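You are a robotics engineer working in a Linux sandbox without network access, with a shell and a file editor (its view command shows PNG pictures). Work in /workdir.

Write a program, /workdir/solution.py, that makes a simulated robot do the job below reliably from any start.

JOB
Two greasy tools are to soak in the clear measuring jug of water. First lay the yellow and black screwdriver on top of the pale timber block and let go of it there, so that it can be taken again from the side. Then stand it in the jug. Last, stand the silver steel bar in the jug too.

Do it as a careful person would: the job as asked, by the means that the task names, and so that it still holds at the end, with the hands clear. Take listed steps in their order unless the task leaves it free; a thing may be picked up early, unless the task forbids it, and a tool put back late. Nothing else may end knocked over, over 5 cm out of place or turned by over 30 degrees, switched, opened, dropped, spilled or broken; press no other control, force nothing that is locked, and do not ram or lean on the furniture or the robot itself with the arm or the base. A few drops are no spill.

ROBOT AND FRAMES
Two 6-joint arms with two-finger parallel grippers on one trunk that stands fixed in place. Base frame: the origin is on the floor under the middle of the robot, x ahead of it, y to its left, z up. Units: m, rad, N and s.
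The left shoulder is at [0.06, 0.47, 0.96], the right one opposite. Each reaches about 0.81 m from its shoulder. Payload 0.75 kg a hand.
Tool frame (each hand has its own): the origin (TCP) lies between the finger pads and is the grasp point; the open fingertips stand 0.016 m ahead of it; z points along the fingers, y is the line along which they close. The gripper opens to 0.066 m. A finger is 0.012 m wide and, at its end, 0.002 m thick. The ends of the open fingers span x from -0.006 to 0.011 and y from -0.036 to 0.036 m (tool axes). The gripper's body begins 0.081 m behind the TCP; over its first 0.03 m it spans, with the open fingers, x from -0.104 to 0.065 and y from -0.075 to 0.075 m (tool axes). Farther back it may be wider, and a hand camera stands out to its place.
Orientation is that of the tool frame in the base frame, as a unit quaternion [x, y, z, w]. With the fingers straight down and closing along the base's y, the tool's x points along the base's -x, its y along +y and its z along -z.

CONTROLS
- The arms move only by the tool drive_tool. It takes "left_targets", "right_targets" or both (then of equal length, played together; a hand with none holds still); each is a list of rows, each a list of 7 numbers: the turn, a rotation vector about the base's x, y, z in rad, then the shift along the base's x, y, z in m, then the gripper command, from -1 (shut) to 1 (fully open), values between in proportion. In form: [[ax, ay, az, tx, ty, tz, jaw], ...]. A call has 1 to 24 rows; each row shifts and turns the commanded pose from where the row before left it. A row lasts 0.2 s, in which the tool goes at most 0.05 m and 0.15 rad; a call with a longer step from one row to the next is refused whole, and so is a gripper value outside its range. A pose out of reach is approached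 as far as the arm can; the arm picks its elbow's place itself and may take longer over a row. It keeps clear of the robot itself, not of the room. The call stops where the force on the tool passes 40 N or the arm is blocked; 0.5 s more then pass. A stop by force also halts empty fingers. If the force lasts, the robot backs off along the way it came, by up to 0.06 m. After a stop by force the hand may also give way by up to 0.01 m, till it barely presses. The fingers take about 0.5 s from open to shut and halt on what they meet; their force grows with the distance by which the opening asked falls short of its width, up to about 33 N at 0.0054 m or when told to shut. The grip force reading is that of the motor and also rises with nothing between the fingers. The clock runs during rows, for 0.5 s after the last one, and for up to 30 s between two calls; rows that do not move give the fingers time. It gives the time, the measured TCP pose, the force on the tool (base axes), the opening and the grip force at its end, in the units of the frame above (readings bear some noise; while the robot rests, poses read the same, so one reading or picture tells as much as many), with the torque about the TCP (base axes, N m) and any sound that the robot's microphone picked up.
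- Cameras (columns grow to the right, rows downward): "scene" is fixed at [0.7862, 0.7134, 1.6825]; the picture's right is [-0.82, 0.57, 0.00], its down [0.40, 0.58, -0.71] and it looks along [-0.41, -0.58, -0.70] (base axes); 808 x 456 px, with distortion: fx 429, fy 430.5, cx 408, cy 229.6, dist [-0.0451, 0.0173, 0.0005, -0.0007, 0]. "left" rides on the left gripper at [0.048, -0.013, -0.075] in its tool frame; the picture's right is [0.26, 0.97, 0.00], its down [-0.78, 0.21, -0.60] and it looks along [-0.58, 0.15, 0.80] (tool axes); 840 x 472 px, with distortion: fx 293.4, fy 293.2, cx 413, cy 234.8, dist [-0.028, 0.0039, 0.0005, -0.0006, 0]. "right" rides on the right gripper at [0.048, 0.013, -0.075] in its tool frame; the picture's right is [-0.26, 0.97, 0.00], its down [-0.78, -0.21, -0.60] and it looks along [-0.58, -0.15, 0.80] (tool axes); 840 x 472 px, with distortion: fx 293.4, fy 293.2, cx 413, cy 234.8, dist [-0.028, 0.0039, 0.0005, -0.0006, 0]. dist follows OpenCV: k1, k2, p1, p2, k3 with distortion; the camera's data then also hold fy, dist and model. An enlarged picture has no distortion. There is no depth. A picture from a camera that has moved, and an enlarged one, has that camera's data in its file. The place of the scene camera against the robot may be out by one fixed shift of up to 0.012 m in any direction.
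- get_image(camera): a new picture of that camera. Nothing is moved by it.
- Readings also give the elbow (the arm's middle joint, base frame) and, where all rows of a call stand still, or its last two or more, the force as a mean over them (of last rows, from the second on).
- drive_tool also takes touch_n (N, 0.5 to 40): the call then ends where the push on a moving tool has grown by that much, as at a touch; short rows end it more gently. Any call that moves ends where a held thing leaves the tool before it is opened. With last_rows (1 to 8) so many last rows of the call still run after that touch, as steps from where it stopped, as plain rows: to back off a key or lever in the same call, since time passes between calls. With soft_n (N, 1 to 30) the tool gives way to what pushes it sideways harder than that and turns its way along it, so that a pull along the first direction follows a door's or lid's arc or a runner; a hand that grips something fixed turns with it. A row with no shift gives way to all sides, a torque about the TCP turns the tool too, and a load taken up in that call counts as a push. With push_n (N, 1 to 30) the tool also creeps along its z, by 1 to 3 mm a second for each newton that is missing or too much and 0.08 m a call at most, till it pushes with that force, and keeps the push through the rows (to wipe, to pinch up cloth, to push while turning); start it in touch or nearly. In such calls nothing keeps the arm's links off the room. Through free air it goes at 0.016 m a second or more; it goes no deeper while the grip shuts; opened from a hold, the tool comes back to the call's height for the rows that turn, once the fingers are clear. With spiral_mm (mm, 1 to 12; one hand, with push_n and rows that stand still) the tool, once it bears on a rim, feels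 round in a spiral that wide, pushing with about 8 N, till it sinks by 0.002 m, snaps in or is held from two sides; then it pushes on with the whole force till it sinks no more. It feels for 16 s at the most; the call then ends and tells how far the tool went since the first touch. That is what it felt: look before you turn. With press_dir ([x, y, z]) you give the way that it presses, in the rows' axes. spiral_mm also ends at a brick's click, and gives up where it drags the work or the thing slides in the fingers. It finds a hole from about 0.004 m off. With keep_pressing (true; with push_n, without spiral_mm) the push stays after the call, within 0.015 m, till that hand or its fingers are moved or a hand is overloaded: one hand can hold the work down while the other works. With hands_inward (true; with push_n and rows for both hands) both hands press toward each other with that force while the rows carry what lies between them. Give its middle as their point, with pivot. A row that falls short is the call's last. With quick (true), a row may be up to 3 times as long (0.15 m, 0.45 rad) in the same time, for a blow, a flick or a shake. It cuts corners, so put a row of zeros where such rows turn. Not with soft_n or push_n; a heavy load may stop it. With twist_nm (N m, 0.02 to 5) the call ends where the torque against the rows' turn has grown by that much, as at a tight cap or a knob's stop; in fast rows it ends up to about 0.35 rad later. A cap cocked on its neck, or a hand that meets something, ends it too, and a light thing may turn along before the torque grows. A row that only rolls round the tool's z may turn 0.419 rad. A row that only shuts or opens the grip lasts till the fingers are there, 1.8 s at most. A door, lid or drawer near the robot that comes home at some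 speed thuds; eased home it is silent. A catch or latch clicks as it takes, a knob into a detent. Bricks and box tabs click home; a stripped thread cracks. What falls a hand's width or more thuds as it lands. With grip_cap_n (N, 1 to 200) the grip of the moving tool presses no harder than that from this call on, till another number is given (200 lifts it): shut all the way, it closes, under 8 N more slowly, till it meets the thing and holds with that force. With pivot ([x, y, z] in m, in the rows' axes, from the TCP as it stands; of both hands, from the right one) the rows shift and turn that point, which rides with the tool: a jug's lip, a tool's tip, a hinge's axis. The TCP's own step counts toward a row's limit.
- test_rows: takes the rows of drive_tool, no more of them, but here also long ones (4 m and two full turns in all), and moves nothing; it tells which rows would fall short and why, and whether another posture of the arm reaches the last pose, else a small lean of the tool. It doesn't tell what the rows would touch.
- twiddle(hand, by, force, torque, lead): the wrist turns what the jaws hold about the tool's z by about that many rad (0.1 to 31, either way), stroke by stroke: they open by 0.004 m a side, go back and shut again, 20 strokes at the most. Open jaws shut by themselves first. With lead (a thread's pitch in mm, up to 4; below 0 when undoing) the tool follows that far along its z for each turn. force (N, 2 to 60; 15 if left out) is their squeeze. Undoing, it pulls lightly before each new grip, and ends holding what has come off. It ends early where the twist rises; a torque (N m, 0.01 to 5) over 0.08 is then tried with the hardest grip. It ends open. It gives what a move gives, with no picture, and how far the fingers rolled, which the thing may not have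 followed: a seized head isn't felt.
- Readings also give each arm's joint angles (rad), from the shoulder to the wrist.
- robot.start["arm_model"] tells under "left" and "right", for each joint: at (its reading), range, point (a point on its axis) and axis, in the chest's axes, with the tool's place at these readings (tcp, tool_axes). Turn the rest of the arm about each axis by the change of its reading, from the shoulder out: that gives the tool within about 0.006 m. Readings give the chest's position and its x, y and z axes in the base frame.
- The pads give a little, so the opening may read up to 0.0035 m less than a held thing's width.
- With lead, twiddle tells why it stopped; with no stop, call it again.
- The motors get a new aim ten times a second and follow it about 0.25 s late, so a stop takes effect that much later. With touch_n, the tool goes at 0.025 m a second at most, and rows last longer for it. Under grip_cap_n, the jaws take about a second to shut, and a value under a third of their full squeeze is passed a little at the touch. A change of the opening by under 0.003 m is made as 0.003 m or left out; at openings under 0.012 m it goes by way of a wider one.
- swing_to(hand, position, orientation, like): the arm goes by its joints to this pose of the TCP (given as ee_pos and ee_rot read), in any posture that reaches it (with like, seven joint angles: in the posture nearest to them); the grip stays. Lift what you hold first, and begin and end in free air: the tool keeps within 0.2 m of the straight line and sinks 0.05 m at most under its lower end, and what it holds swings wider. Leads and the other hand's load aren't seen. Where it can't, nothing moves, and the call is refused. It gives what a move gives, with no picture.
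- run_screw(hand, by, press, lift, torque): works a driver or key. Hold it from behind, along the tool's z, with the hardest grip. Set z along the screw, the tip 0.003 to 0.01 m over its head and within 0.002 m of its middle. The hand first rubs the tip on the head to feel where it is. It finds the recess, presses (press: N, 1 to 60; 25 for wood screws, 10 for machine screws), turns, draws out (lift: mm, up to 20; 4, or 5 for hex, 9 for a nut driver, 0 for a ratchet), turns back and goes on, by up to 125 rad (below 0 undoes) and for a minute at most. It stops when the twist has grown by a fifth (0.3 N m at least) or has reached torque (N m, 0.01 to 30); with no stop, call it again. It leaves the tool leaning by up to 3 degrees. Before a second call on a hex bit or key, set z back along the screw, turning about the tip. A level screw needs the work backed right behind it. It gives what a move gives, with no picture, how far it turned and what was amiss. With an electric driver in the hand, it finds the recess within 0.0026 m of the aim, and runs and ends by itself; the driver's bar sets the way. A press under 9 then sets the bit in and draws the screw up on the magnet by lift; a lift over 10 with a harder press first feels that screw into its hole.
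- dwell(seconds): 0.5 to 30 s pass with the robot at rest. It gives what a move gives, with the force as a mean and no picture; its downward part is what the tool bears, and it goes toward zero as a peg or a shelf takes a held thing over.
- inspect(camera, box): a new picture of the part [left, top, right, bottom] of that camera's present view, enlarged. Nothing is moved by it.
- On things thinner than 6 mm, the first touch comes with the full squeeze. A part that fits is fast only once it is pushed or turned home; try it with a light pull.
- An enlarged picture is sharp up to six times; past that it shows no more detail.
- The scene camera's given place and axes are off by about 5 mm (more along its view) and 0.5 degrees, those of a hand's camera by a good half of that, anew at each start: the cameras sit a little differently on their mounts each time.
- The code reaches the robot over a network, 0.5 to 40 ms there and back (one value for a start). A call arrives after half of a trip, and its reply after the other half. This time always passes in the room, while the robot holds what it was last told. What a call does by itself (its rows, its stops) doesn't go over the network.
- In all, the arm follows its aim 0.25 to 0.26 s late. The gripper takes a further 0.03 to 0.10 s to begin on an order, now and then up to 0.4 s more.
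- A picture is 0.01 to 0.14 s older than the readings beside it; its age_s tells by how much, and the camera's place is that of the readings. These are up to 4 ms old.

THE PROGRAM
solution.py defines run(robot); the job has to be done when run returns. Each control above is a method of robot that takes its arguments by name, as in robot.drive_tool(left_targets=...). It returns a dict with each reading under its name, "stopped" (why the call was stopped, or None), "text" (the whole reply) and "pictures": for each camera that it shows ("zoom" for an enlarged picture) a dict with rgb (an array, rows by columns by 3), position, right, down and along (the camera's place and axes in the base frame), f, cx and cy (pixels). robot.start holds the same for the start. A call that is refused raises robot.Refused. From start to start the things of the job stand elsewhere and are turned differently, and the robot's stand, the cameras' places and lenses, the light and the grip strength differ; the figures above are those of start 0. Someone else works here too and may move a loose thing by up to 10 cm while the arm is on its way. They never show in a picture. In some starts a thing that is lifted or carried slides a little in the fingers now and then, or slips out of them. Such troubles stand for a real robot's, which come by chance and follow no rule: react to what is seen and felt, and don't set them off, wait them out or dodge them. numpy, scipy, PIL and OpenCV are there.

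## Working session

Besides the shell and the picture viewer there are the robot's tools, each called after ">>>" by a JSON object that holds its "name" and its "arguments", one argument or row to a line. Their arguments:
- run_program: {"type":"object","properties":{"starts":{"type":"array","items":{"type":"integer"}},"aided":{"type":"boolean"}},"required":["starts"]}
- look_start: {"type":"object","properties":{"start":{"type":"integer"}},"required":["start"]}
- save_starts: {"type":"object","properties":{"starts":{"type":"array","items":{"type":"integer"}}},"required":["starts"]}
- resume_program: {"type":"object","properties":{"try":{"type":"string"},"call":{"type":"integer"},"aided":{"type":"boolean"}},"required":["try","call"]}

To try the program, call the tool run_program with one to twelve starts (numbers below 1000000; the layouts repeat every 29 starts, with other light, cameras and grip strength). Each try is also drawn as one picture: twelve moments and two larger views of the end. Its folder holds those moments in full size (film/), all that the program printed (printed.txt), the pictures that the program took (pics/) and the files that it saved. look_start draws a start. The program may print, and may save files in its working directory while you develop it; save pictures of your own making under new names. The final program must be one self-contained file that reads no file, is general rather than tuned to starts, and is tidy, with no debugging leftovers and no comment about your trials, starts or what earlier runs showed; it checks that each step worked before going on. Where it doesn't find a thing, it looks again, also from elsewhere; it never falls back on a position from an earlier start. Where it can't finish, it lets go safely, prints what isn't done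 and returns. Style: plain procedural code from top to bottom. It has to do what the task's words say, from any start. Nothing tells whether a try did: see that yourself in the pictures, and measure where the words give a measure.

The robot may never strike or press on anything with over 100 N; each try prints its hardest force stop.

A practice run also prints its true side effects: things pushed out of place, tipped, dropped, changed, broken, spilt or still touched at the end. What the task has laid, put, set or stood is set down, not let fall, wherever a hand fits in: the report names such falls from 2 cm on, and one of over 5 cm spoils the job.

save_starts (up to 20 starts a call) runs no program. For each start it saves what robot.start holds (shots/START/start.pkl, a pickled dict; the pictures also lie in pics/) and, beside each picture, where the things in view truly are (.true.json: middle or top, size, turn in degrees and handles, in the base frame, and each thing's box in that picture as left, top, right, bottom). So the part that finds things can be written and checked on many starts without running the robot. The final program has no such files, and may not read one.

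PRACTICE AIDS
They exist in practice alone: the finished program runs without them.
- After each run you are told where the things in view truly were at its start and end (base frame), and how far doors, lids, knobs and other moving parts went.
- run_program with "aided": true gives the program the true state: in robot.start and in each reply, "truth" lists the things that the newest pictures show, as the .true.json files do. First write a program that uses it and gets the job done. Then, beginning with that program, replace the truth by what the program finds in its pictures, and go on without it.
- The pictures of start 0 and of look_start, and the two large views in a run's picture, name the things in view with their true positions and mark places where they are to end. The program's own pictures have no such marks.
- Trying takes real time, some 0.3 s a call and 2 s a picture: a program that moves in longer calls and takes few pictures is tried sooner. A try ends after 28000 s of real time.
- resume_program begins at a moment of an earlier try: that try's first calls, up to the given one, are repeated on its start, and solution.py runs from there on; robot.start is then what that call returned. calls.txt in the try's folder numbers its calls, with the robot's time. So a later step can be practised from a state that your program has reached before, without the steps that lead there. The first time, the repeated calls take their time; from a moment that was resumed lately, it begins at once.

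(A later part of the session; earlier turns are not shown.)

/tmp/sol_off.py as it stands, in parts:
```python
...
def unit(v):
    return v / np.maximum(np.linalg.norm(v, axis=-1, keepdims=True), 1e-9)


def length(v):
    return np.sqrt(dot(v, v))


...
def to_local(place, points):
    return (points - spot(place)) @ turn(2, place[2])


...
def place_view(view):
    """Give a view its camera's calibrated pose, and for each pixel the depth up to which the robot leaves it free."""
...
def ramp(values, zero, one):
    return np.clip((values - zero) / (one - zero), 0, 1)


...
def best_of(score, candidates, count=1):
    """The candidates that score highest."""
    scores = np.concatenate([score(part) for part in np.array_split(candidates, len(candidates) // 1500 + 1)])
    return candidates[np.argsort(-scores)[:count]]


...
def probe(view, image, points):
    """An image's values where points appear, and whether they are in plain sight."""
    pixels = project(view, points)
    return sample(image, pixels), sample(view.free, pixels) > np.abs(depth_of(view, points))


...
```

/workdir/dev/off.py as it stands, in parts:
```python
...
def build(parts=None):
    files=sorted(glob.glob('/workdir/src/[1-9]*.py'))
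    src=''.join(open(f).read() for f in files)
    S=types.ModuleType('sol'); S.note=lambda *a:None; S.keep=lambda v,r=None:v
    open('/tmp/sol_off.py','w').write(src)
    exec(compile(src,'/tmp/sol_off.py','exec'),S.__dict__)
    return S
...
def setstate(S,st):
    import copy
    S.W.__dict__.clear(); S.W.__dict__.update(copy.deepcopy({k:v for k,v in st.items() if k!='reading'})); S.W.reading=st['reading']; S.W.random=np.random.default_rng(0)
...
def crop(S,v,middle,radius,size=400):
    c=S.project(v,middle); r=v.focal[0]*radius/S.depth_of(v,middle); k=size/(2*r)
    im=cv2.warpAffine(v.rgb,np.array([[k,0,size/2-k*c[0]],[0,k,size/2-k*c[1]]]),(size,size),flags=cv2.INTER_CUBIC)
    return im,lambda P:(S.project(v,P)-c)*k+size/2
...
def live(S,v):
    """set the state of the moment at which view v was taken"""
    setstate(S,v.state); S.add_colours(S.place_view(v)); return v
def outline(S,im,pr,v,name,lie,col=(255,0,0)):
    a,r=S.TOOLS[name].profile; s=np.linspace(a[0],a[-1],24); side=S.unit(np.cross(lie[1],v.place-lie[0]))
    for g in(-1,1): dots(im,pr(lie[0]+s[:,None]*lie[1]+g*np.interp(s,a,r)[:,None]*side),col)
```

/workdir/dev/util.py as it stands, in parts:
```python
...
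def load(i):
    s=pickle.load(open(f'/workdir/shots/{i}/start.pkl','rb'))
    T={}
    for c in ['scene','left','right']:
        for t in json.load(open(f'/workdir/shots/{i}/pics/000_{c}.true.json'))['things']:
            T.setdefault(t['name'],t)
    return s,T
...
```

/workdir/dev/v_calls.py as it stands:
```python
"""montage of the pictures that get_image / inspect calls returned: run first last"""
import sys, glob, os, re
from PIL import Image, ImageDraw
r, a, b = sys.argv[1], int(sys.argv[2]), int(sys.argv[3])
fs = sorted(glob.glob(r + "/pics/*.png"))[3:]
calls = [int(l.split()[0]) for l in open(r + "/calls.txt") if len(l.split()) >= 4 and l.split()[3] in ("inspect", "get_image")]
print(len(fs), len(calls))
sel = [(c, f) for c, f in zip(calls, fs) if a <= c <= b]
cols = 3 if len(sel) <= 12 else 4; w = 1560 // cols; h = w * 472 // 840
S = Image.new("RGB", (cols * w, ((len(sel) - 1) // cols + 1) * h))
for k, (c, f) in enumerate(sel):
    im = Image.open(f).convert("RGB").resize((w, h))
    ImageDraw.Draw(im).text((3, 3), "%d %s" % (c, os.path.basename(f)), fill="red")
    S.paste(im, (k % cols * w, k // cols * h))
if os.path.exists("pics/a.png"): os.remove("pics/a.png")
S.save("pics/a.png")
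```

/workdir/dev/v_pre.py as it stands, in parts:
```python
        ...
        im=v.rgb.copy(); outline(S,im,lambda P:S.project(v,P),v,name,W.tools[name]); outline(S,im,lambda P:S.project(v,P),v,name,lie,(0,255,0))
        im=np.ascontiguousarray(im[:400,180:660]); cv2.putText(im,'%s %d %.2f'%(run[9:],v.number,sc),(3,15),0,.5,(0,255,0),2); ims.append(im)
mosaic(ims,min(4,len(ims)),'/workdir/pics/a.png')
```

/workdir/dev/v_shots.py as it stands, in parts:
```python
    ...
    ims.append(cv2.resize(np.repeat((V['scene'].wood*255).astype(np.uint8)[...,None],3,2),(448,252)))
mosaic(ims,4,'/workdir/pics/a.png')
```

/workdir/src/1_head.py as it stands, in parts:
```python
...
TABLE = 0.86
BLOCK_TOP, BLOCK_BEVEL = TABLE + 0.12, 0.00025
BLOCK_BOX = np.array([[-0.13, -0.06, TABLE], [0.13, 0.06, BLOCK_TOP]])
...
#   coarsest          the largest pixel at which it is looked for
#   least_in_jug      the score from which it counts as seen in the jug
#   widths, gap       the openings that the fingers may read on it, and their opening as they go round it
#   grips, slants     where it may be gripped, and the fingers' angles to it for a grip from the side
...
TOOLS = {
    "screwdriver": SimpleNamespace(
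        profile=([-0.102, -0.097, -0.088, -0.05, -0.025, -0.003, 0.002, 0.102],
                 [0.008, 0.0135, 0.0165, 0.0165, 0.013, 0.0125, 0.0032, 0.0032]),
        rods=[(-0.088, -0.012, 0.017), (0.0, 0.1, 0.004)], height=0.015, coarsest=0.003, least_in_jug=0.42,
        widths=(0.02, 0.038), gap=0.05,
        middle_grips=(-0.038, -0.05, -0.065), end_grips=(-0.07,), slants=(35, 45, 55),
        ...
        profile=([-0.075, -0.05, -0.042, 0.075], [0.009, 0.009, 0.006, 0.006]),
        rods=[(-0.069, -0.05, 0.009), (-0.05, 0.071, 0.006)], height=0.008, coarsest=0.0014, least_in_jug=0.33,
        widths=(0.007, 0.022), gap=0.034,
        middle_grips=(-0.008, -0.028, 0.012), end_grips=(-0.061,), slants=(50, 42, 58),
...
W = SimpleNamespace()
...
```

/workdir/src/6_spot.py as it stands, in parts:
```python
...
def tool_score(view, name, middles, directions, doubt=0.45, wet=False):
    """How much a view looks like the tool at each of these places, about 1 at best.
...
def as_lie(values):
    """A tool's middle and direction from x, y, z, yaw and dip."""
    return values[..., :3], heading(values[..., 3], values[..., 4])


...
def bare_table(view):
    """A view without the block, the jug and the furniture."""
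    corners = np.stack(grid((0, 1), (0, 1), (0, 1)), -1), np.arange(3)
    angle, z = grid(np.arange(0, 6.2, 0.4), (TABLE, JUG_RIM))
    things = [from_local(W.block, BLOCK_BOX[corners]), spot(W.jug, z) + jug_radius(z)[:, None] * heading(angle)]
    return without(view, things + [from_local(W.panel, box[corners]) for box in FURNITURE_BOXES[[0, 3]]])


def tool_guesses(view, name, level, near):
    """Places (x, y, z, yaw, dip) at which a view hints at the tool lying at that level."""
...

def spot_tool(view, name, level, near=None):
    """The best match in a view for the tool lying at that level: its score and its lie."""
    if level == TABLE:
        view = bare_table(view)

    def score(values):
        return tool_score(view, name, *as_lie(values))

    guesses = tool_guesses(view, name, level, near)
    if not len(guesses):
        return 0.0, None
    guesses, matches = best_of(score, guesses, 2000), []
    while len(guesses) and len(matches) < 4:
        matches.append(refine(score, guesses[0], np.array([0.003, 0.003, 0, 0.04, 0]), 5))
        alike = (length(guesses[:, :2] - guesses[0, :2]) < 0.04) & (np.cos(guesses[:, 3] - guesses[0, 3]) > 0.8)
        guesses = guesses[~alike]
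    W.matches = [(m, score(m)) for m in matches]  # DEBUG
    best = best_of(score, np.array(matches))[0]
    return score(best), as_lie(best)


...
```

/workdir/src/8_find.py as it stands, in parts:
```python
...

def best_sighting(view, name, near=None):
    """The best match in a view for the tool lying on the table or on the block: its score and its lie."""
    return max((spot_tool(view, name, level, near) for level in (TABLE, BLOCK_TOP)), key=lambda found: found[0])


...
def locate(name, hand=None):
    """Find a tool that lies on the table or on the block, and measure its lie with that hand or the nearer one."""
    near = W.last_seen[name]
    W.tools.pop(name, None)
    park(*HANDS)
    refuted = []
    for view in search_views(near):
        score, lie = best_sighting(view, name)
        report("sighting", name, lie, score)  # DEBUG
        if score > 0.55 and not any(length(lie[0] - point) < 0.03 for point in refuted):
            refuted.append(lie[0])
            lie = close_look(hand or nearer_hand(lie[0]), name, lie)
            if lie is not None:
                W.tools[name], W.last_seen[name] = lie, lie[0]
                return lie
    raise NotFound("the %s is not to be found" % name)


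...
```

```bash
cd /workdir/dev && cat > s_false.py <<'E'
import pickle,sys,numpy as np
np.set_printoptions(suppress=True,precision=2,linewidth=200)
R=pickle.load(open(sys.argv[1],'rb'))
for top in (False,True):
  for cam in ('scene','hand'):
    rs=[r for r in R if r[4]==top and (r[3]=='scene')==(cam=='scene')]
    f=np.array([r[5] for r in rs if r[6]>0.03])
    print('top' if top else 'table',cam,'false n',len(f),'pct 50/90/99/max',np.percentile(f,[50,90,99,100]),'>.55:',(f>.55).sum(),'>.62:',(f>.62).sum(),'>.72:',(f>.72).sum())
for tag in ('search','close bar'):
    t=np.array([r[5] for r in R if r[2]==tag and r[6]<0.03 and not r[4]]); print(tag,'true',len(t),np.sort(t)[:12],np.median(t))
for r in sorted([r for r in R if r[6]>0.03],key=lambda r:-r[5])[:24]: print(r[0],r[1],r[2],r[3],'top' if r[4] else 'table','%.2f d %.3f dscrew %.3f inside %.3f'%(r[5],r[6],r[7],r[9]))
E
python s_false.py /tmp/false0.pk; cat > v_false.py <<'E'
from off import *
S=build(); R=pickle.load(open(sys.argv[1],'rb')); ims=[]
top=sorted([r for r in R if r[6]>0.03 and r[4]],key=lambda r:-r[5])[:12]+sorted([r for r in R if r[6]>0.03 and not r[4]],key=lambda r:-r[5])[:12]
for r in top:
    v,st=pickle.load(open(f'/workdir/runs/{r[0]}/view{r[1]:03d}.pkl','rb')); v.state=st; v.rgb=cv2.imdecode(v.png,1)
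    if v.tag=='calib': v.state=pickle.load(open(f'/workdir/runs/{r[0]}/view020.pkl','rb'))[1]
    live(S,v); im,pr=crop(S,v,r[8][0],0.12,260); outline(S,im,pr,v,'bar',r[8]); cv2.putText(im,'%s %d %.2f'%(r[0][-3:],r[1],r[5]),(3,14),0,.5,(255,0,255),1); ims.append(im)
M=np.vstack([np.hstack(ims[k:k+6]) for k in range(0,24,6)])
os.path.exists('/workdir/pics/a.png') and os.remove('/workdir/pics/a.png'); cv2.imwrite('/workdir/pics/a.png',M[...,::-1])
E
python v_false.py /tmp/false0.pk
```

```text
table scene false n 187 pct 50/90/99/max [0.51 0.67 0.76 0.83] >.55: 71 >.62: 48 >.72: 13
table hand false n 381 pct 50/90/99/max [0.38 0.56 0.7  0.7 ] >.55: 47 >.62: 9 >.72: 0
top scene false n 387 pct 50/90/99/max [0.6  0.84 0.92 0.96] >.55: 283 >.62: 169 >.72: 76
top hand false n 437 pct 50/90/99/max [0.51 0.65 0.71 0.82] >.55: 160 >.62: 71 >.72: 1
search true 95 [0.43 0.44 0.45 0.5  0.51 0.52 0.54 0.64 0.65 0.66 0.67 0.68] 0.8315981640755186
close bar true 64 [0.47 0.66 0.73 0.87 0.9  0.92 0.93 0.93 0.95 0.95 0.95 0.99] 1.0938736319434157
026_start120 30 search scene top 0.96 d 0.460 dscrew 0.170 inside -0.048
026_start120 2 calib scene top 0.96 d 0.460 dscrew 0.272 inside -0.048
018_start95 47 search scene top 0.93 d 0.150 dscrew 0.186 inside -0.052
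018_start95 30 search scene top 0.92 d 0.149 dscrew 0.189 inside -0.052
018_start95 2 calib scene top 0.92 d 0.149 dscrew 0.560 inside -0.052
018_start95 45 standing screwdriver scene top 0.92 d 0.148 dscrew 0.188 inside -0.053
026_start120 15 search scene top 0.91 d 0.460 dscrew 0.271 inside -0.048
020_start124 48 search scene top 0.89 d 0.159 dscrew 0.170 inside -0.040
020_start124 43 places scene top 0.88 d 0.158 dscrew 0.210 inside -0.043
019_start119 39 search scene top 0.88 d 0.473 dscrew 0.166 inside -0.058
020_start119 53 places scene top 0.88 d 0.473 dscrew 0.431 inside -0.058
020_start119 41 search scene top 0.88 d 0.473 dscrew 0.167 inside -0.058
019_start119 51 places scene top 0.87 d 0.473 dscrew 0.445 inside -0.058
020_start119 20 search scene top 0.87 d 0.474 dscrew 0.159 inside -0.058
019_start119 78 search scene top 0.87 d 0.407 dscrew 0.422 inside -0.058
019_start119 82 search scene top 0.87 d 0.407 dscrew 0.422 inside -0.058
020_start124 2 calib scene top 0.87 d 0.160 dscrew 0.545 inside -0.040
019_start119 21 search scene top 0.87 d 0.473 dscrew 0.159 inside -0.058
020_start124 47 standing screwdriver scene top 0.87 d 0.158 dscrew 0.171 inside -0.042
019_start119 20 search scene top 0.87 d 0.474 dscrew 0.159 inside -0.058
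020_start124 42 places scene top 0.87 d 0.158 dscrew 0.210 inside -0.043
020_start119 2 calib scene top 0.86 d 0.473 dscrew 0.159 inside -0.058
020_start119 21 search scene top 0.86 d 0.473 dscrew 0.159 inside -0.058
019_start119 2 calib scene top 0.86 d 0.473 dscrew 0.159 inside -0.058
```

View /workdir/pics/a.png

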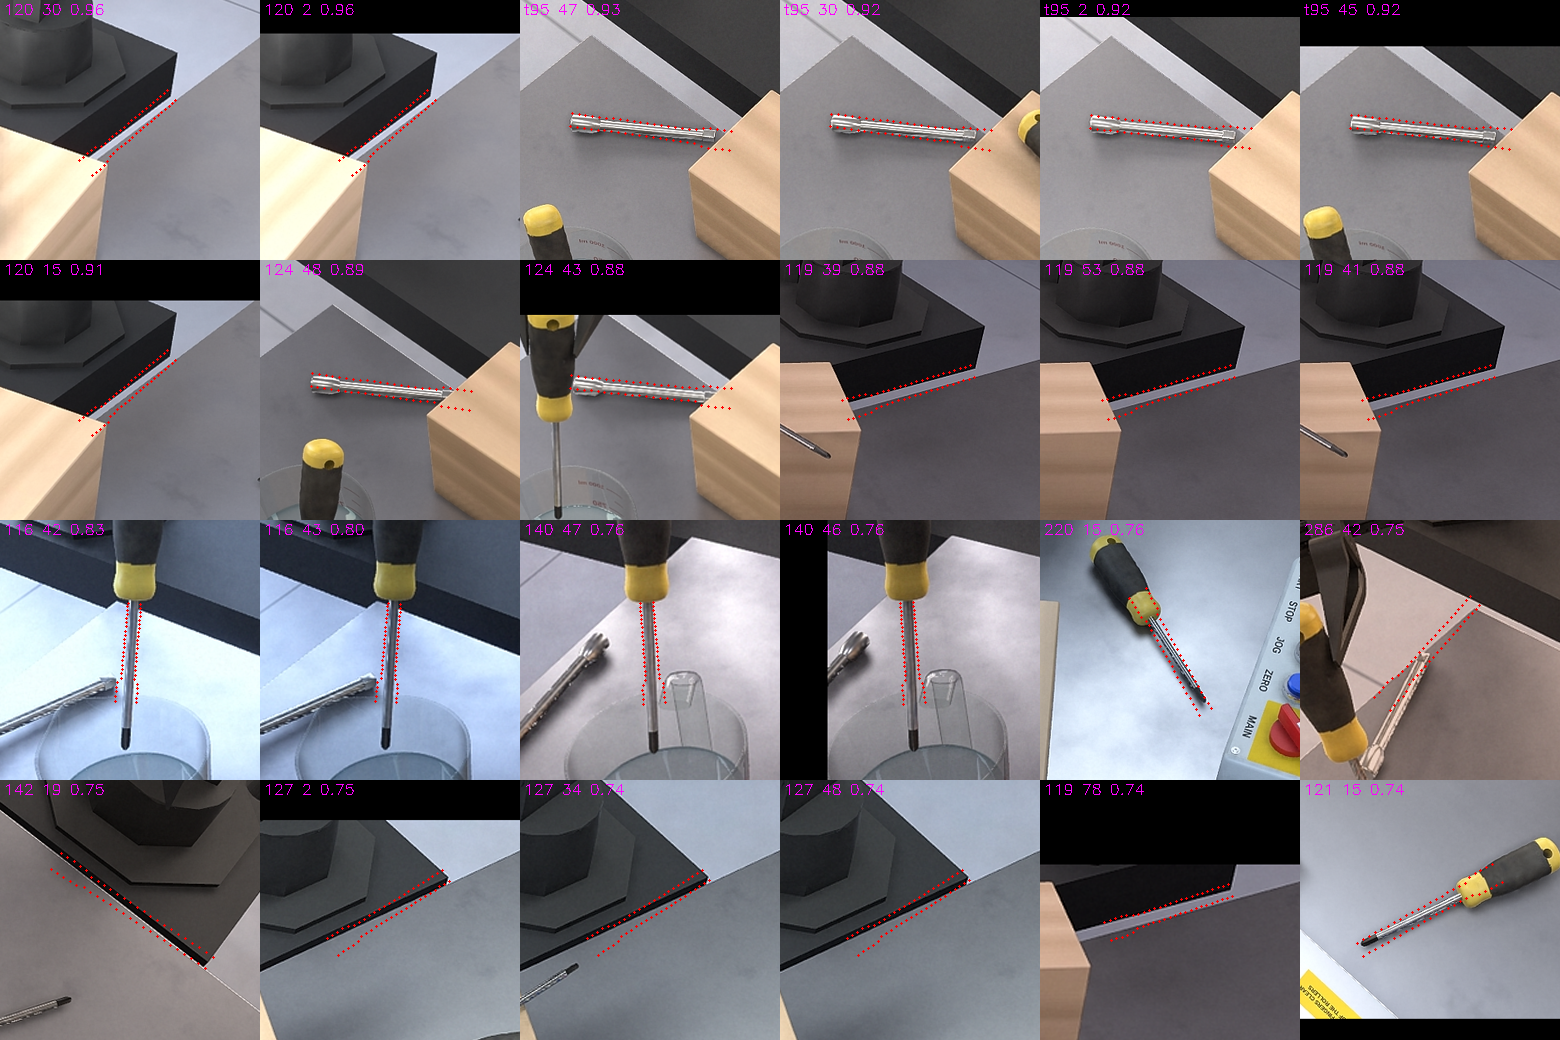

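```bash
cd /workdir/dev && cat > /tmp/e.py <<'E'
def rep(p, old, new):
    s = open(p).read(); assert s.count(old) == 1, (p, old, s.count(old)); open(p, 'w').write(s.replace(old, new))
P = '/workdir/src/6_spot.py'
rep(P, '''def spot_tool(view, name, level, near=None):
    """The best match in a view for the tool lying at that level: its score and its lie."""
    if level == TABLE:
        view = bare_table(view)

    def score(values):
        return tool_score(view, name, *as_lie(values))

    guesses = tool_guesses(view, name, level, near)
    if not len(guesses):
''', '''def on_the_brink(name, lie):
    """From 0 to 1, how near a tool at the height of the block is to toppling off it."""
    centre = to_local(W.block, lie[0] + TOOLS[name].middle_grips[0] * lie[1])
    inside = (BLOCK_BOX[1, :2] - np.abs(centre[..., :2])).min(-1)
    return (centre[..., 2] > BLOCK_TOP) * ramp(inside, TOOLS[name].brink, 0.0)


def spot_tool(view, name, level, near=None, refuted=()):
    """The best match in a view for the tool lying at that level, but not at a refuted place: its score and its lie."""
    if level == TABLE:
        view = bare_table(view)

    def score(values):
        return tool_score(view, name, *as_lie(values))

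    def belief(values):
        return score(values) - 0.4 * on_the_brink(name, as_lie(values))

    guesses = tool_guesses(view, name, level, near)
    guesses = guesses[on_the_brink(name, as_lie(guesses)) < 1]
    for place in refuted:
        guesses = guesses[length(guesses[:, :3] - place) > 0.04]
    if not len(guesses):
''')
rep(P, '''    best = best_of(score, np.array(matches))[0]
    return score(best), as_lie(best)
''', '''    best = best_of(belief, np.array(matches))[0]
    return belief(best), as_lie(best)
''')
P = '/workdir/src/1_head.py'
rep(P, '''#   least_in_jug      the score from which it counts as seen in the jug
''', '''#   brink             the width of the strip along the block's edges in which a match for it is doubted
#   least_in_jug      the score from which it counts as seen in the jug
''')
rep(P, '''height=0.015, coarsest=0.003, least_in_jug=0.42,
        widths=(0.02, 0.038), gap=0.05,''', '''height=0.015, coarsest=0.003, brink=0.002,
        least_in_jug=0.42, widths=(0.02, 0.038), gap=0.05,''')
rep(P, '''height=0.008, coarsest=0.0014, least_in_jug=0.33,
        widths=(0.007, 0.022), gap=0.034,''', '''height=0.008, coarsest=0.0014, brink=0.02,
        least_in_jug=0.33, widths=(0.007, 0.022), gap=0.034,''')
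P = '/workdir/src/8_find.py'
rep(P, '''def best_sighting(view, name, near=None):''', '''def best_sighting(view, name, near=None, refuted=()):''')
rep(P, '''    return max((spot_tool(view, name, level, near) for level in (TABLE, BLOCK_TOP)), key=lambda found: found[0])
''', '''    matches = [spot_tool(view, name, level, near, refuted) for level in (TABLE, BLOCK_TOP)]
    return max(matches, key=lambda match: match[0])
''')
rep(P, '''        score, lie = best_sighting(view, name)
''', '''        score, lie = best_sighting(view, name, None, refuted)
''')
E
python /tmp/e.py && OMP_NUM_THREADS=1 timeout 570 python t_false.py /tmp/false1.pk && python s_false.py /tmp/false1.pk | head -6 && sed -i 's/r\[6\]>0.03 and not r\[4\]\]/r[6]>0.03 and not r[4] and r[3]!="scene" and r[7]>.1]/' v_false.py && python v_false.py /tmp/false1.pk
```

```text
40 1680 299.74425768852234
table scene false n 187 pct 50/90/99/max [0.51 0.67 0.76 0.83] >.55: 71 >.62: 48 >.72: 13
table hand false n 381 pct 50/90/99/max [0.38 0.56 0.7  0.7 ] >.55: 47 >.62: 9 >.72: 0
top scene false n 361 pct 50/90/99/max [0.35 0.63 0.71 0.73] >.55: 93 >.62: 46 >.72: 1
top hand false n 401 pct 50/90/99/max [0.27 0.53 0.69 0.7 ] >.55: 34 >.62: 10 >.72: 0
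search true 95 [0.43 0.44 0.45 0.5  0.51 0.52 0.54 0.64 0.65 0.66 0.67 0.68] 0.8315981640755186
close bar true 64 [0.47 0.66 0.73 0.87 0.9  0.92 0.93 0.93 0.95 0.95 0.95 0.99] 1.0938736319434157
```

View /workdir/pics/a.png

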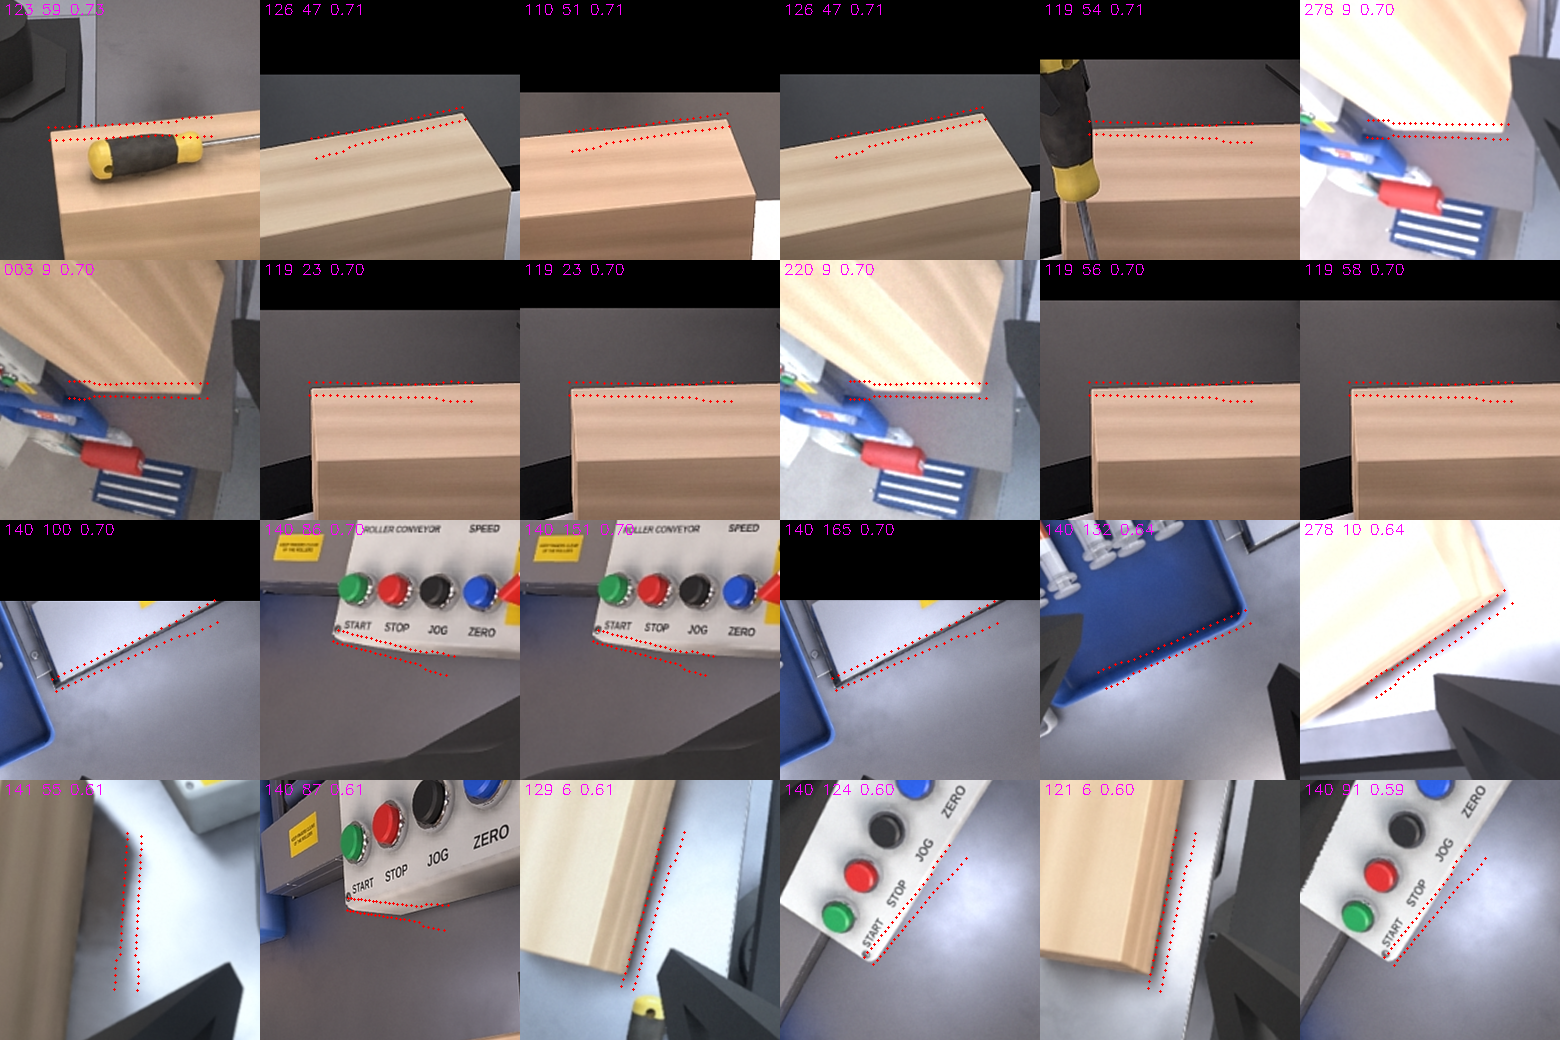

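```bash
cd /workdir/dev && python s_false.py /tmp/false1.pk | grep " top " | head -5; grep -n "def on_the_brink" -A36 ../src/6_spot.py; grep -n brink ../src/1_head.py
```

```text
020_start123 59 search scene top 0.73 d 0.448 dscrew 0.073 inside 0.023
020_start126 47 standing screwdriver scene top 0.71 d 0.457 dscrew 0.347 inside 0.018
019_start110 51 standing screwdriver scene top 0.71 d 0.256 dscrew 0.345 inside 0.019
019_start126 47 standing screwdriver scene top 0.71 d 0.457 dscrew 0.335 inside 0.018
020_start119 54 places scene top 0.71 d 0.285 dscrew 0.351 inside 0.020
167:def on_the_brink(name, lie):
168-    """From 0 to 1, how near a tool at the height of the block is to toppling off it."""
169-    centre = to_local(W.block, lie[0] + TOOLS[name].middle_grips[0] * lie[1])
170-    inside = (BLOCK_BOX[1, :2] - np.abs(centre[..., :2])).min(-1)
171-    return (centre[..., 2] > BLOCK_TOP) * ramp(inside, TOOLS[name].brink, 0.0)
172-
173-
174-def spot_tool(view, name, level, near=None, refuted=()):
175-    """The best match in a view for the tool lying at that level, but not at a refuted place: its score and its lie."""
176-    if level == TABLE:
177-        view = bare_table(view)
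178-
179-    def score(values):
180-        return tool_score(view, name, *as_lie(values))
181-
182-    def belief(values):
183-        return score(values) - 0.4 * on_the_brink(name, as_lie(values))
184-
185-    guesses = tool_guesses(view, name, level, near)
186-    guesses = guesses[on_the_brink(name, as_lie(guesses)) < 1]
187-    for place in refuted:
188-        guesses = guesses[length(guesses[:, :3] - place) > 0.04]
189-    if not len(guesses):
190-        return 0.0, None
191-    guesses, matches = best_of(score, guesses, 2000), []
192-    while len(guesses) and len(matches) < 4:
193-        matches.append(refine(score, guesses[0], np.array([0.003, 0.003, 0, 0.04, 0]), 5))
194-        alike = (length(guesses[:, :2] - guesses[0, :2]) < 0.04) & (np.cos(guesses[:, 3] - guesses[0, 3]) > 0.8)
195-        guesses = guesses[~alike]
196-    W.matches = [(m, score(m)) for m in matches]  # DEBUG
197-    best = best_of(belief, np.array(matches))[0]
198-    return belief(best), as_lie(best)
199-
200-
201-def standing_lie(name, values):
202-    """A tool's lie in the jug from its foot's place about the jug's middle, and the yaw and angle of its lean."""
203-    rising = heading(values[..., 2], values[..., 3] - np.pi / 2)
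68:#   brink             the width of the strip along the block's edges in which a match for it is doubted
77:        rods=[(-0.088, -0.012, 0.017), (0.0, 0.1, 0.004)], height=0.015, coarsest=0.003, brink=0.002,
87:        rods=[(-0.069, -0.05, 0.009), (-0.05, 0.071, 0.006)], height=0.008, coarsest=0.0014, brink=0.02,
```

```bash
cd /workdir/dev && cat > t_sides.py <<'E'
from off import *
S=build(); R=pickle.load(open('/tmp/false1.pk','rb'))+[r for r in pickle.load(open('/tmp/false0.pk','rb')) if r[4] and r[9]>0]
rows=[]
for r in R:
    true=r[6]<0.03 and not r[4]
    if r[5]<0.55 or (not true and r[7]<.1) or r[2]=='places': continue
    v,st=pickle.load(open(f'/workdir/runs/{r[0]}/view{r[1]:03d}.pkl','rb')); v.state=st; v.rgb=cv2.imdecode(v.png,1)
    if v.tag=='calib': v.state=pickle.load(open(f'/workdir/runs/{r[0]}/view020.pkl','rb'))[1]
    setstate(S,v.state); S.place_view(v); light=v.rgb.astype(np.float32)/255
    m,d=r[8]; side=S.unit(np.cross(d,v.place-m)); s=np.linspace(-.06,.06,13); o=[]
    for off in (0.012,0.016,0.022):
        a,b=(np.log(S.probe(v,light,m+s[:,None]*d+g*off*side)[0]+.1) for g in (-1,1))
        o+= [np.median(np.abs(a-b).mean(-1)),np.median(np.ptp(a-b,axis=-1))]
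    rows.append((true,r[4],r[3]=='scene',r[5],*o))
A=np.array(rows,float); np.save('/tmp/sides.npy',A)
for nm,sel in (('true',A[:,0]==1),('false top',(A[:,0]==0)&(A[:,1]==1)),('false table',(A[:,0]==0)&(A[:,1]==0))):
    print(nm,sel.sum()); print(np.percentile(A[sel,3:],[1,10,25,50,75,90,97,100],axis=0).T)
E
python t_sides.py
```

```text
true 277
[[0.589 0.682 0.749 0.863 0.96  1.108 1.174 1.246]
 [0.003 0.03  0.063 0.138 0.285 0.458 0.662 0.897]
 [0.003 0.007 0.01  0.015 0.026 0.047 0.074 0.216]
 [0.002 0.021 0.048 0.103 0.18  0.323 0.618 0.92 ]
 [0.002 0.006 0.009 0.015 0.028 0.047 0.074 0.218]
 [0.002 0.019 0.043 0.1   0.162 0.311 0.685 2.21 ]
 [0.002 0.006 0.01  0.016 0.031 0.066 0.11  0.253]]
false top 230
[[0.55  0.559 0.577 0.614 0.657 0.693 0.708 0.734]
 [0.139 0.404 0.49  0.667 0.846 0.868 1.021 1.424]
 [0.114 0.215 0.246 0.27  0.297 0.33  0.358 0.926]
 [0.142 0.393 0.486 0.628 0.804 0.839 1.012 2.145]
 [0.128 0.21  0.256 0.278 0.3   0.326 0.362 0.9  ]
 [0.127 0.382 0.47  0.638 0.787 0.843 1.036 2.136]
 [0.134 0.227 0.258 0.289 0.311 0.337 0.598 0.804]]
false table 72
[[0.552 0.559 0.573 0.605 0.655 0.702 0.742 0.751]
 [0.086 0.189 0.488 0.607 0.861 1.135 1.566 1.578]
 [0.017 0.021 0.029 0.062 0.088 0.229 0.384 1.011]
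 [0.06  0.191 0.484 0.595 0.859 1.115 1.556 1.57 ]
 [0.016 0.021 0.03  0.057 0.09  0.197 0.4   0.97 ]
 [0.039 0.247 0.486 0.595 0.865 1.133 1.528 1.535]
 [0.018 0.021 0.028 0.051 0.088 0.262 0.483 0.841]]
```

```bash
cd /workdir/dev && cp ../keep/src_033/1_head.py ../src/1_head.py && cat > /tmp/e.py <<'E'
def rep(p, old, new):
    s = open(p).read(); assert s.count(old) == 1, (p, old, s.count(old)); open(p, 'w').write(s.replace(old, new))
P = '/workdir/src/6_spot.py'
s = open(P).read()
a = s.index('def on_the_brink'); b = s.index('def spot_tool(')
s = s[:a] + '''def unsupported(name, middles, directions):
    """Whether a tool would be at the height of the block with its centre of gravity beside it."""
    centres = to_local(W.block, middles + TOOLS[name].middle_grips[0] * directions)
    return (centres[..., 2] > BLOCK_TOP) & (np.abs(centres[..., :2]) > BLOCK_BOX[1, :2] + 0.004).any(-1)


def one_sidedness(view, middles, directions):
    """How unlike, from 0 to 1, the two sides of these lines look, as they do along a mere edge."""
    line = middles[..., None, :] + np.linspace(-0.06, 0.06, 13)[:, None] * directions[..., None, :]
    aside = 0.016 * unit(np.cross(directions, view.place - middles))[..., None, :]
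    left, right = (np.log(probe(view, view.light, points)[0] + 0.1) for points in (line + aside, line - aside))
    return ramp(np.median(np.abs(left - right).mean(-1) + 2 * np.ptp(left - right, axis=-1), -1), 0.35, 0.9)


''' + s[b:]
open(P, 'w').write(s)
rep(P, '''        return score(values) - 0.4 * on_the_brink(name, as_lie(values))
''', '''        lie = as_lie(values)
        return score(values) - unsupported(name, *lie) - 0.25 * (name == "bar") * one_sidedness(view, *lie)
''')
rep(P, '''    guesses = guesses[on_the_brink(name, as_lie(guesses)) < 1]
''', '')
rep(P, '''best_of(score, guesses, 2000), []''', '''best_of(belief, guesses, 2000), []''')
E
python /tmp/e.py && OMP_NUM_THREADS=1 timeout 570 python t_false.py /tmp/false2.pk && python s_false.py /tmp/false2.pk | head -16
```

```text
40 1742 338.06588220596313
table scene false n 187 pct 50/90/99/max [0.39 0.62 0.76 0.83] >.55: 33 >.62: 20 >.72: 6
table hand false n 381 pct 50/90/99/max [0.27 0.51 0.64 0.7 ] >.55: 22 >.62: 5 >.72: 0
top scene false n 387 pct 50/90/99/max [0.37 0.51 0.61 0.69] >.55: 18 >.62: 3 >.72: 0
top hand false n 437 pct 50/90/99/max [0.28 0.42 0.56 0.67] >.55: 5 >.62: 2 >.72: 0
search true 97 [0.37 0.43 0.44 0.45 0.51 0.52 0.53 0.58 0.58 0.59 0.59 0.6 ] 0.8073814993044373
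close bar true 63 [0.66 0.73 0.87 0.9  0.92 0.93 0.93 0.95 0.95 0.95 0.99 1.  ] 1.094057948209895
019_start116 42 places scene table 0.83 d 0.109 dscrew 0.378 inside -0.242
019_start116 43 places scene table 0.80 d 0.109 dscrew 0.378 inside -0.241
019_start140 47 places scene table 0.76 d 0.091 dscrew 0.380 inside -0.219
019_start140 46 places scene table 0.76 d 0.090 dscrew 0.378 inside -0.218
026_start220 15 search scene table 0.76 d 0.489 dscrew 0.038 inside -0.104
019_start121 15 search scene table 0.74 d 0.724 dscrew 0.032 inside -0.253
026_start220 2 calib scene table 0.72 d 0.489 dscrew 0.038 inside -0.104
026_start286 42 places scene table 0.71 d 0.077 dscrew 0.438 inside -0.204
019_start140 100 search left table 0.70 d 0.561 dscrew 0.533 inside -0.204
019_start140 165 search left table 0.70 d 0.562 dscrew 0.534 inside -0.204
```

```bash
cd /workdir && sed -n 36,58p runs/035_start928003/calls.txt | xargs; cat > solution.py <<'E'
def run(robot):
    s = robot.start
    print({k: s[k] for k in s if k.startswith("left")}, s["stopped"], s["text"][-200:])
    robot.get_image(camera="left")
    r = robot.get_image(camera="scene")
    for t in r.get("truth", []):
        if "screwd" in t["name"]: print(t)
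E
python dev/v_calls.py runs/027_start1011 219 240
```

```text
36 76.8 s get_image 37 82.8 s drive_tool 38 85.8 s drive_tool 39 86.7 s drive_tool 40 86.7 s get_image 41 88.4 s drive_tool 42 89.4 s drive_tool 43 89.4 s get_image 44 91.1 s drive_tool 45 92.7 s drive_tool 46 95.2 s drive_tool 47 97.4 s swing_to 48 98.1 s swing_to 49 99.2 s dwell 50 100.3 s drive_tool 51 103.6 s drive_tool 52 105.4 s drive_tool 53 106.1 s drive_tool 54 106.9 s swing_to 55 111.7 s drive_tool 56 111.7 s inspect 57 113.5 s drive_tool 58 118.2 s drive_tool
118 118
```

>>> {"name": "resume_program", "arguments": {
  "try": "runs/035_start928003",
  "call": 46,
  "aided": true
}}

```text
start 928003: the program ran to its end; ended at 95 s after 2 calls; force stops 0; side effects: none; picture: runs/036_start928003/film.png
truly, at the start (base frame, m): cross screwdriver middle [0.558, 0.274, 0.875], turned -106.0 degrees; small pale timber block middle [0.373, 0.068, 0.92], turned 68.0 degrees; measuring jug middle [0.597, -0.147, 0.932], turned 38.0 degrees; extension bar middle [0.328, -0.202, 0.869], turned -75.0 degrees
truly, at the end (base frame, m): cross screwdriver middle [0.561, 0.276, 0.875], turned -110.0 degrees; small pale timber block middle [0.373, 0.068, 0.92], turned 68.0 degrees; measuring jug middle [0.597, -0.147, 0.932], turned 38.0 degrees; extension bar middle [0.328, -0.202, 0.869], turned -75.0 degrees; conveyor start button middle [0.632, 0.27, 0.929], slid to -0.0 (shut 0.0, open 0.004); conveyor stop button middle [0.632, 0.228, 0.929], slid to -0.0 (shut 0.0, open 0.004); jog button middle [0.632, 0.186, 0.929], slid to -0.0 (shut 0.0, open 0.004); counter zero button middle [0.632, 0.144, 0.929], slid to -0.0 (shut 0.0, open 0.004); speed dial middle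 [0.717, 0.16, 0.933], turned to 50.0 degrees (shut 0.0, open 100.0); line main switch middle [0.638, 0.092, 0.932], turned to 90.0 degrees (shut 0.0, open 90.0); conveyor emergency stop middle [0.73, 0.092, 0.951], slid to 0.0 (shut 0.0, open 0.008); tip cap middle [0.875, 0.353, 0.89], turned 0.0 degrees; syringe plunger middle [0.733, 0.603, 0.876], slid to -0.0 (shut 0.0, open 0.066); syringe middle [0.875, 0.419, 0.89], turned 0.0 degrees; syringe plunger middle [0.875, 0.44, 0.89], slid to -0.0 (shut 0.0, open 0.066); syringe middle [0.754, 0.603, 0.875], turned 97.0 degrees
truly, parts that move: conveyor start button slides from 0 (shut) to 4 (open) mm: -0 at the start, -0 to -0 on the way, -0 at the end; conveyor stop button slides from 0 (shut) to 4 (open) mm: -0 at the start, -0 to -0 on the way, -0 at the end; jog button slides from 0 (shut) to 4 (open) mm: -0 at the start, -0 to -0 on the way, -0 at the end; counter zero button slides from 0 (shut) to 4 (open) mm: -0 at the start, -0 to -0 on the way, -0 at the end; line main switch turns from 0 (shut) to 90 (open) degrees: 90 at the start, 90 to 90 on the way, 90 at the end; loading table right drawer slides from 0 (shut) to 340 (open) mm: 0 at the start, 0 to 0 on the way, 0 at the end; speed dial turns from 0 (shut) to 100 (open) degrees: 50 at the start, 50 to 50 on the way, 50 at the end; conveyor emergency stop slides from 0 (shut) to 8 (open) mm: 0 at the start, 0 to 0 on the way, 0 at the end
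{'left_ee_pos': [0.5781, 0.3381, 0.9174], 'left_ee_rot': [0.8, 0.58, -0.104, 0.114], 'left_ft_force': [2.3, 0.6, 1.0], 'left_moment': [-0.07, 0.13, -0.03], 'left_opening': 0.0, 'left_gripper_force': 22.9, 'left_joint angles': [0.136, 0.675, 0.0, 1.059, 0.312, 1.407, -1.805], 'left_elbow': [0.292, 0.4382, 1.1569], "left joints allow a turn about the tool's z of": [1.222, -4.712]} stopped in row 7 (left hand): the held thing left the tool; the commanded pose is now the measured one  position: [0.0, -0.0002, 0.9599]
chest axes: [[1.0, 0.0, 0.0], [0.0, 1.0, 0.0], [0.0, 0.0, 1.0]]
stopped in row 7 (left hand): the held thing left the tool; the commanded pose is now the measured one
{'name': 'cross screwdriver', 'centre': [0.561, 0.276, 0.875], 'size': [0.204, 0.034, 0.031], 'yaw': -110.0, 'tilt': 0, 'foot_top_z': [0.86, 0.891], 'handles': [[0.581, 0.329, 0.875]]}
```

View /workdir/pics/a.png

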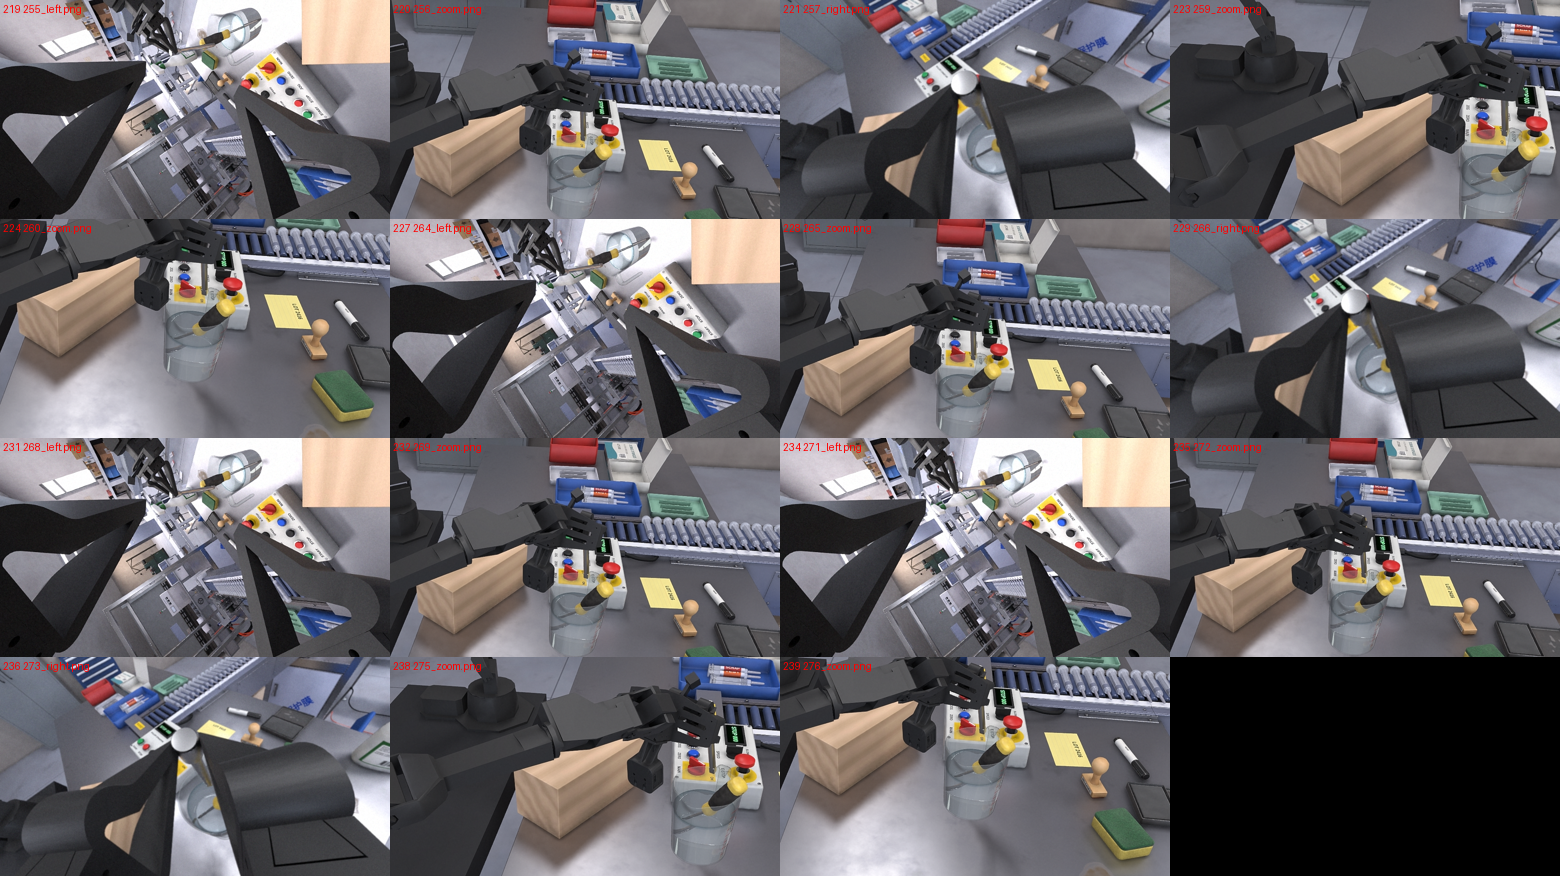

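```bash
cd /workdir && ls && ls src && wc -l src/* && diff -r src keep/src_033; cat final.sh
```

```text
bak
build.sh
dev
final.sh
keep
pics
runs
shots
solution.py
src
start0
1_head.py
2_geom.py
3_motion.py
4_cam.py
5_block.py
6_spot.py
7_plan.py
8_find.py
9_flow.py
  120 src/1_head.py
  237 src/2_geom.py
  156 src/3_motion.py
  160 src/4_cam.py
  170 src/5_block.py
  255 src/6_spot.py
  217 src/7_plan.py
  284 src/8_find.py
  221 src/9_flow.py
 1820 total
diff -r src/6_spot.py keep/src_033/6_spot.py
167,182c167,168
< def unsupported(name, middles, directions):
<     """Whether a tool would be at the height of the block with its centre of gravity beside it."""
<     centres = to_local(W.block, middles + TOOLS[name].middle_grips[0] * directions)
<     return (centres[..., 2] > BLOCK_TOP) & (np.abs(centres[..., :2]) > BLOCK_BOX[1, :2] + 0.004).any(-1)
< 
< 
< def one_sidedness(view, middles, directions):
<     """How unlike, from 0 to 1, the two sides of these lines look, as they do along a mere edge."""
<     line = middles[..., None, :] + np.linspace(-0.06, 0.06, 13)[:, None] * directions[..., None, :]
<     aside = 0.016 * unit(np.cross(directions, view.place - middles))[..., None, :]
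<     left, right = (np.log(probe(view, view.light, points)[0] + 0.1) for points in (line + aside, line - aside))
<     return ramp(np.median(np.abs(left - right).mean(-1) + 2 * np.ptp(left - right, axis=-1), -1), 0.35, 0.9)
< 
< 
< def spot_tool(view, name, level, near=None, refuted=()):
<     """The best match in a view for the tool lying at that level, but not at a refuted place: its score and its lie."""
---
> def spot_tool(view, name, level, near=None):
>     """The best match in a view for the tool lying at that level: its score and its lie."""
189,192d174
<     def belief(values):
<         lie = as_lie(values)
<         return score(values) - unsupported(name, *lie) - 0.25 * (name == "bar") * one_sidedness(view, *lie)
< 
194,195d175
<     for place in refuted:
<         guesses = guesses[length(guesses[:, :3] - place) > 0.04]
198c178
<     guesses, matches = best_of(belief, guesses, 2000), []
---
>     guesses, matches = best_of(score, guesses, 2000), []
204,205c184,185
<     best = best_of(belief, np.array(matches))[0]
<     return belief(best), as_lie(best)
---
>     best = best_of(score, np.array(matches))[0]
>     return score(best), as_lie(best)
diff -r src/8_find.py keep/src_033/8_find.py
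129c129
< def best_sighting(view, name, near=None, refuted=()):
---
> def best_sighting(view, name, near=None):
131,132c131
<     matches = [spot_tool(view, name, level, near, refuted) for level in (TABLE, BLOCK_TOP)]
<     return max(matches, key=lambda match: match[0])
---
>     return max((spot_tool(view, name, level, near) for level in (TABLE, BLOCK_TOP)), key=lambda found: found[0])
169c168
<         score, lie = best_sighting(view, name, None, refuted)
---
>         score, lie = best_sighting(view, name)
#!/bin/bash
cd /workdir; cat src/[1-9]_*.py | grep -v '# DEBUG$' | cat -s | python -c "
import sys,re
s=sys.stdin.read()
s=re.sub(r'\n\n(def |class |# -----)',r'\n\n\n\1',s)
open('solution.py','w').write(s)"
wc -l solution.py
```

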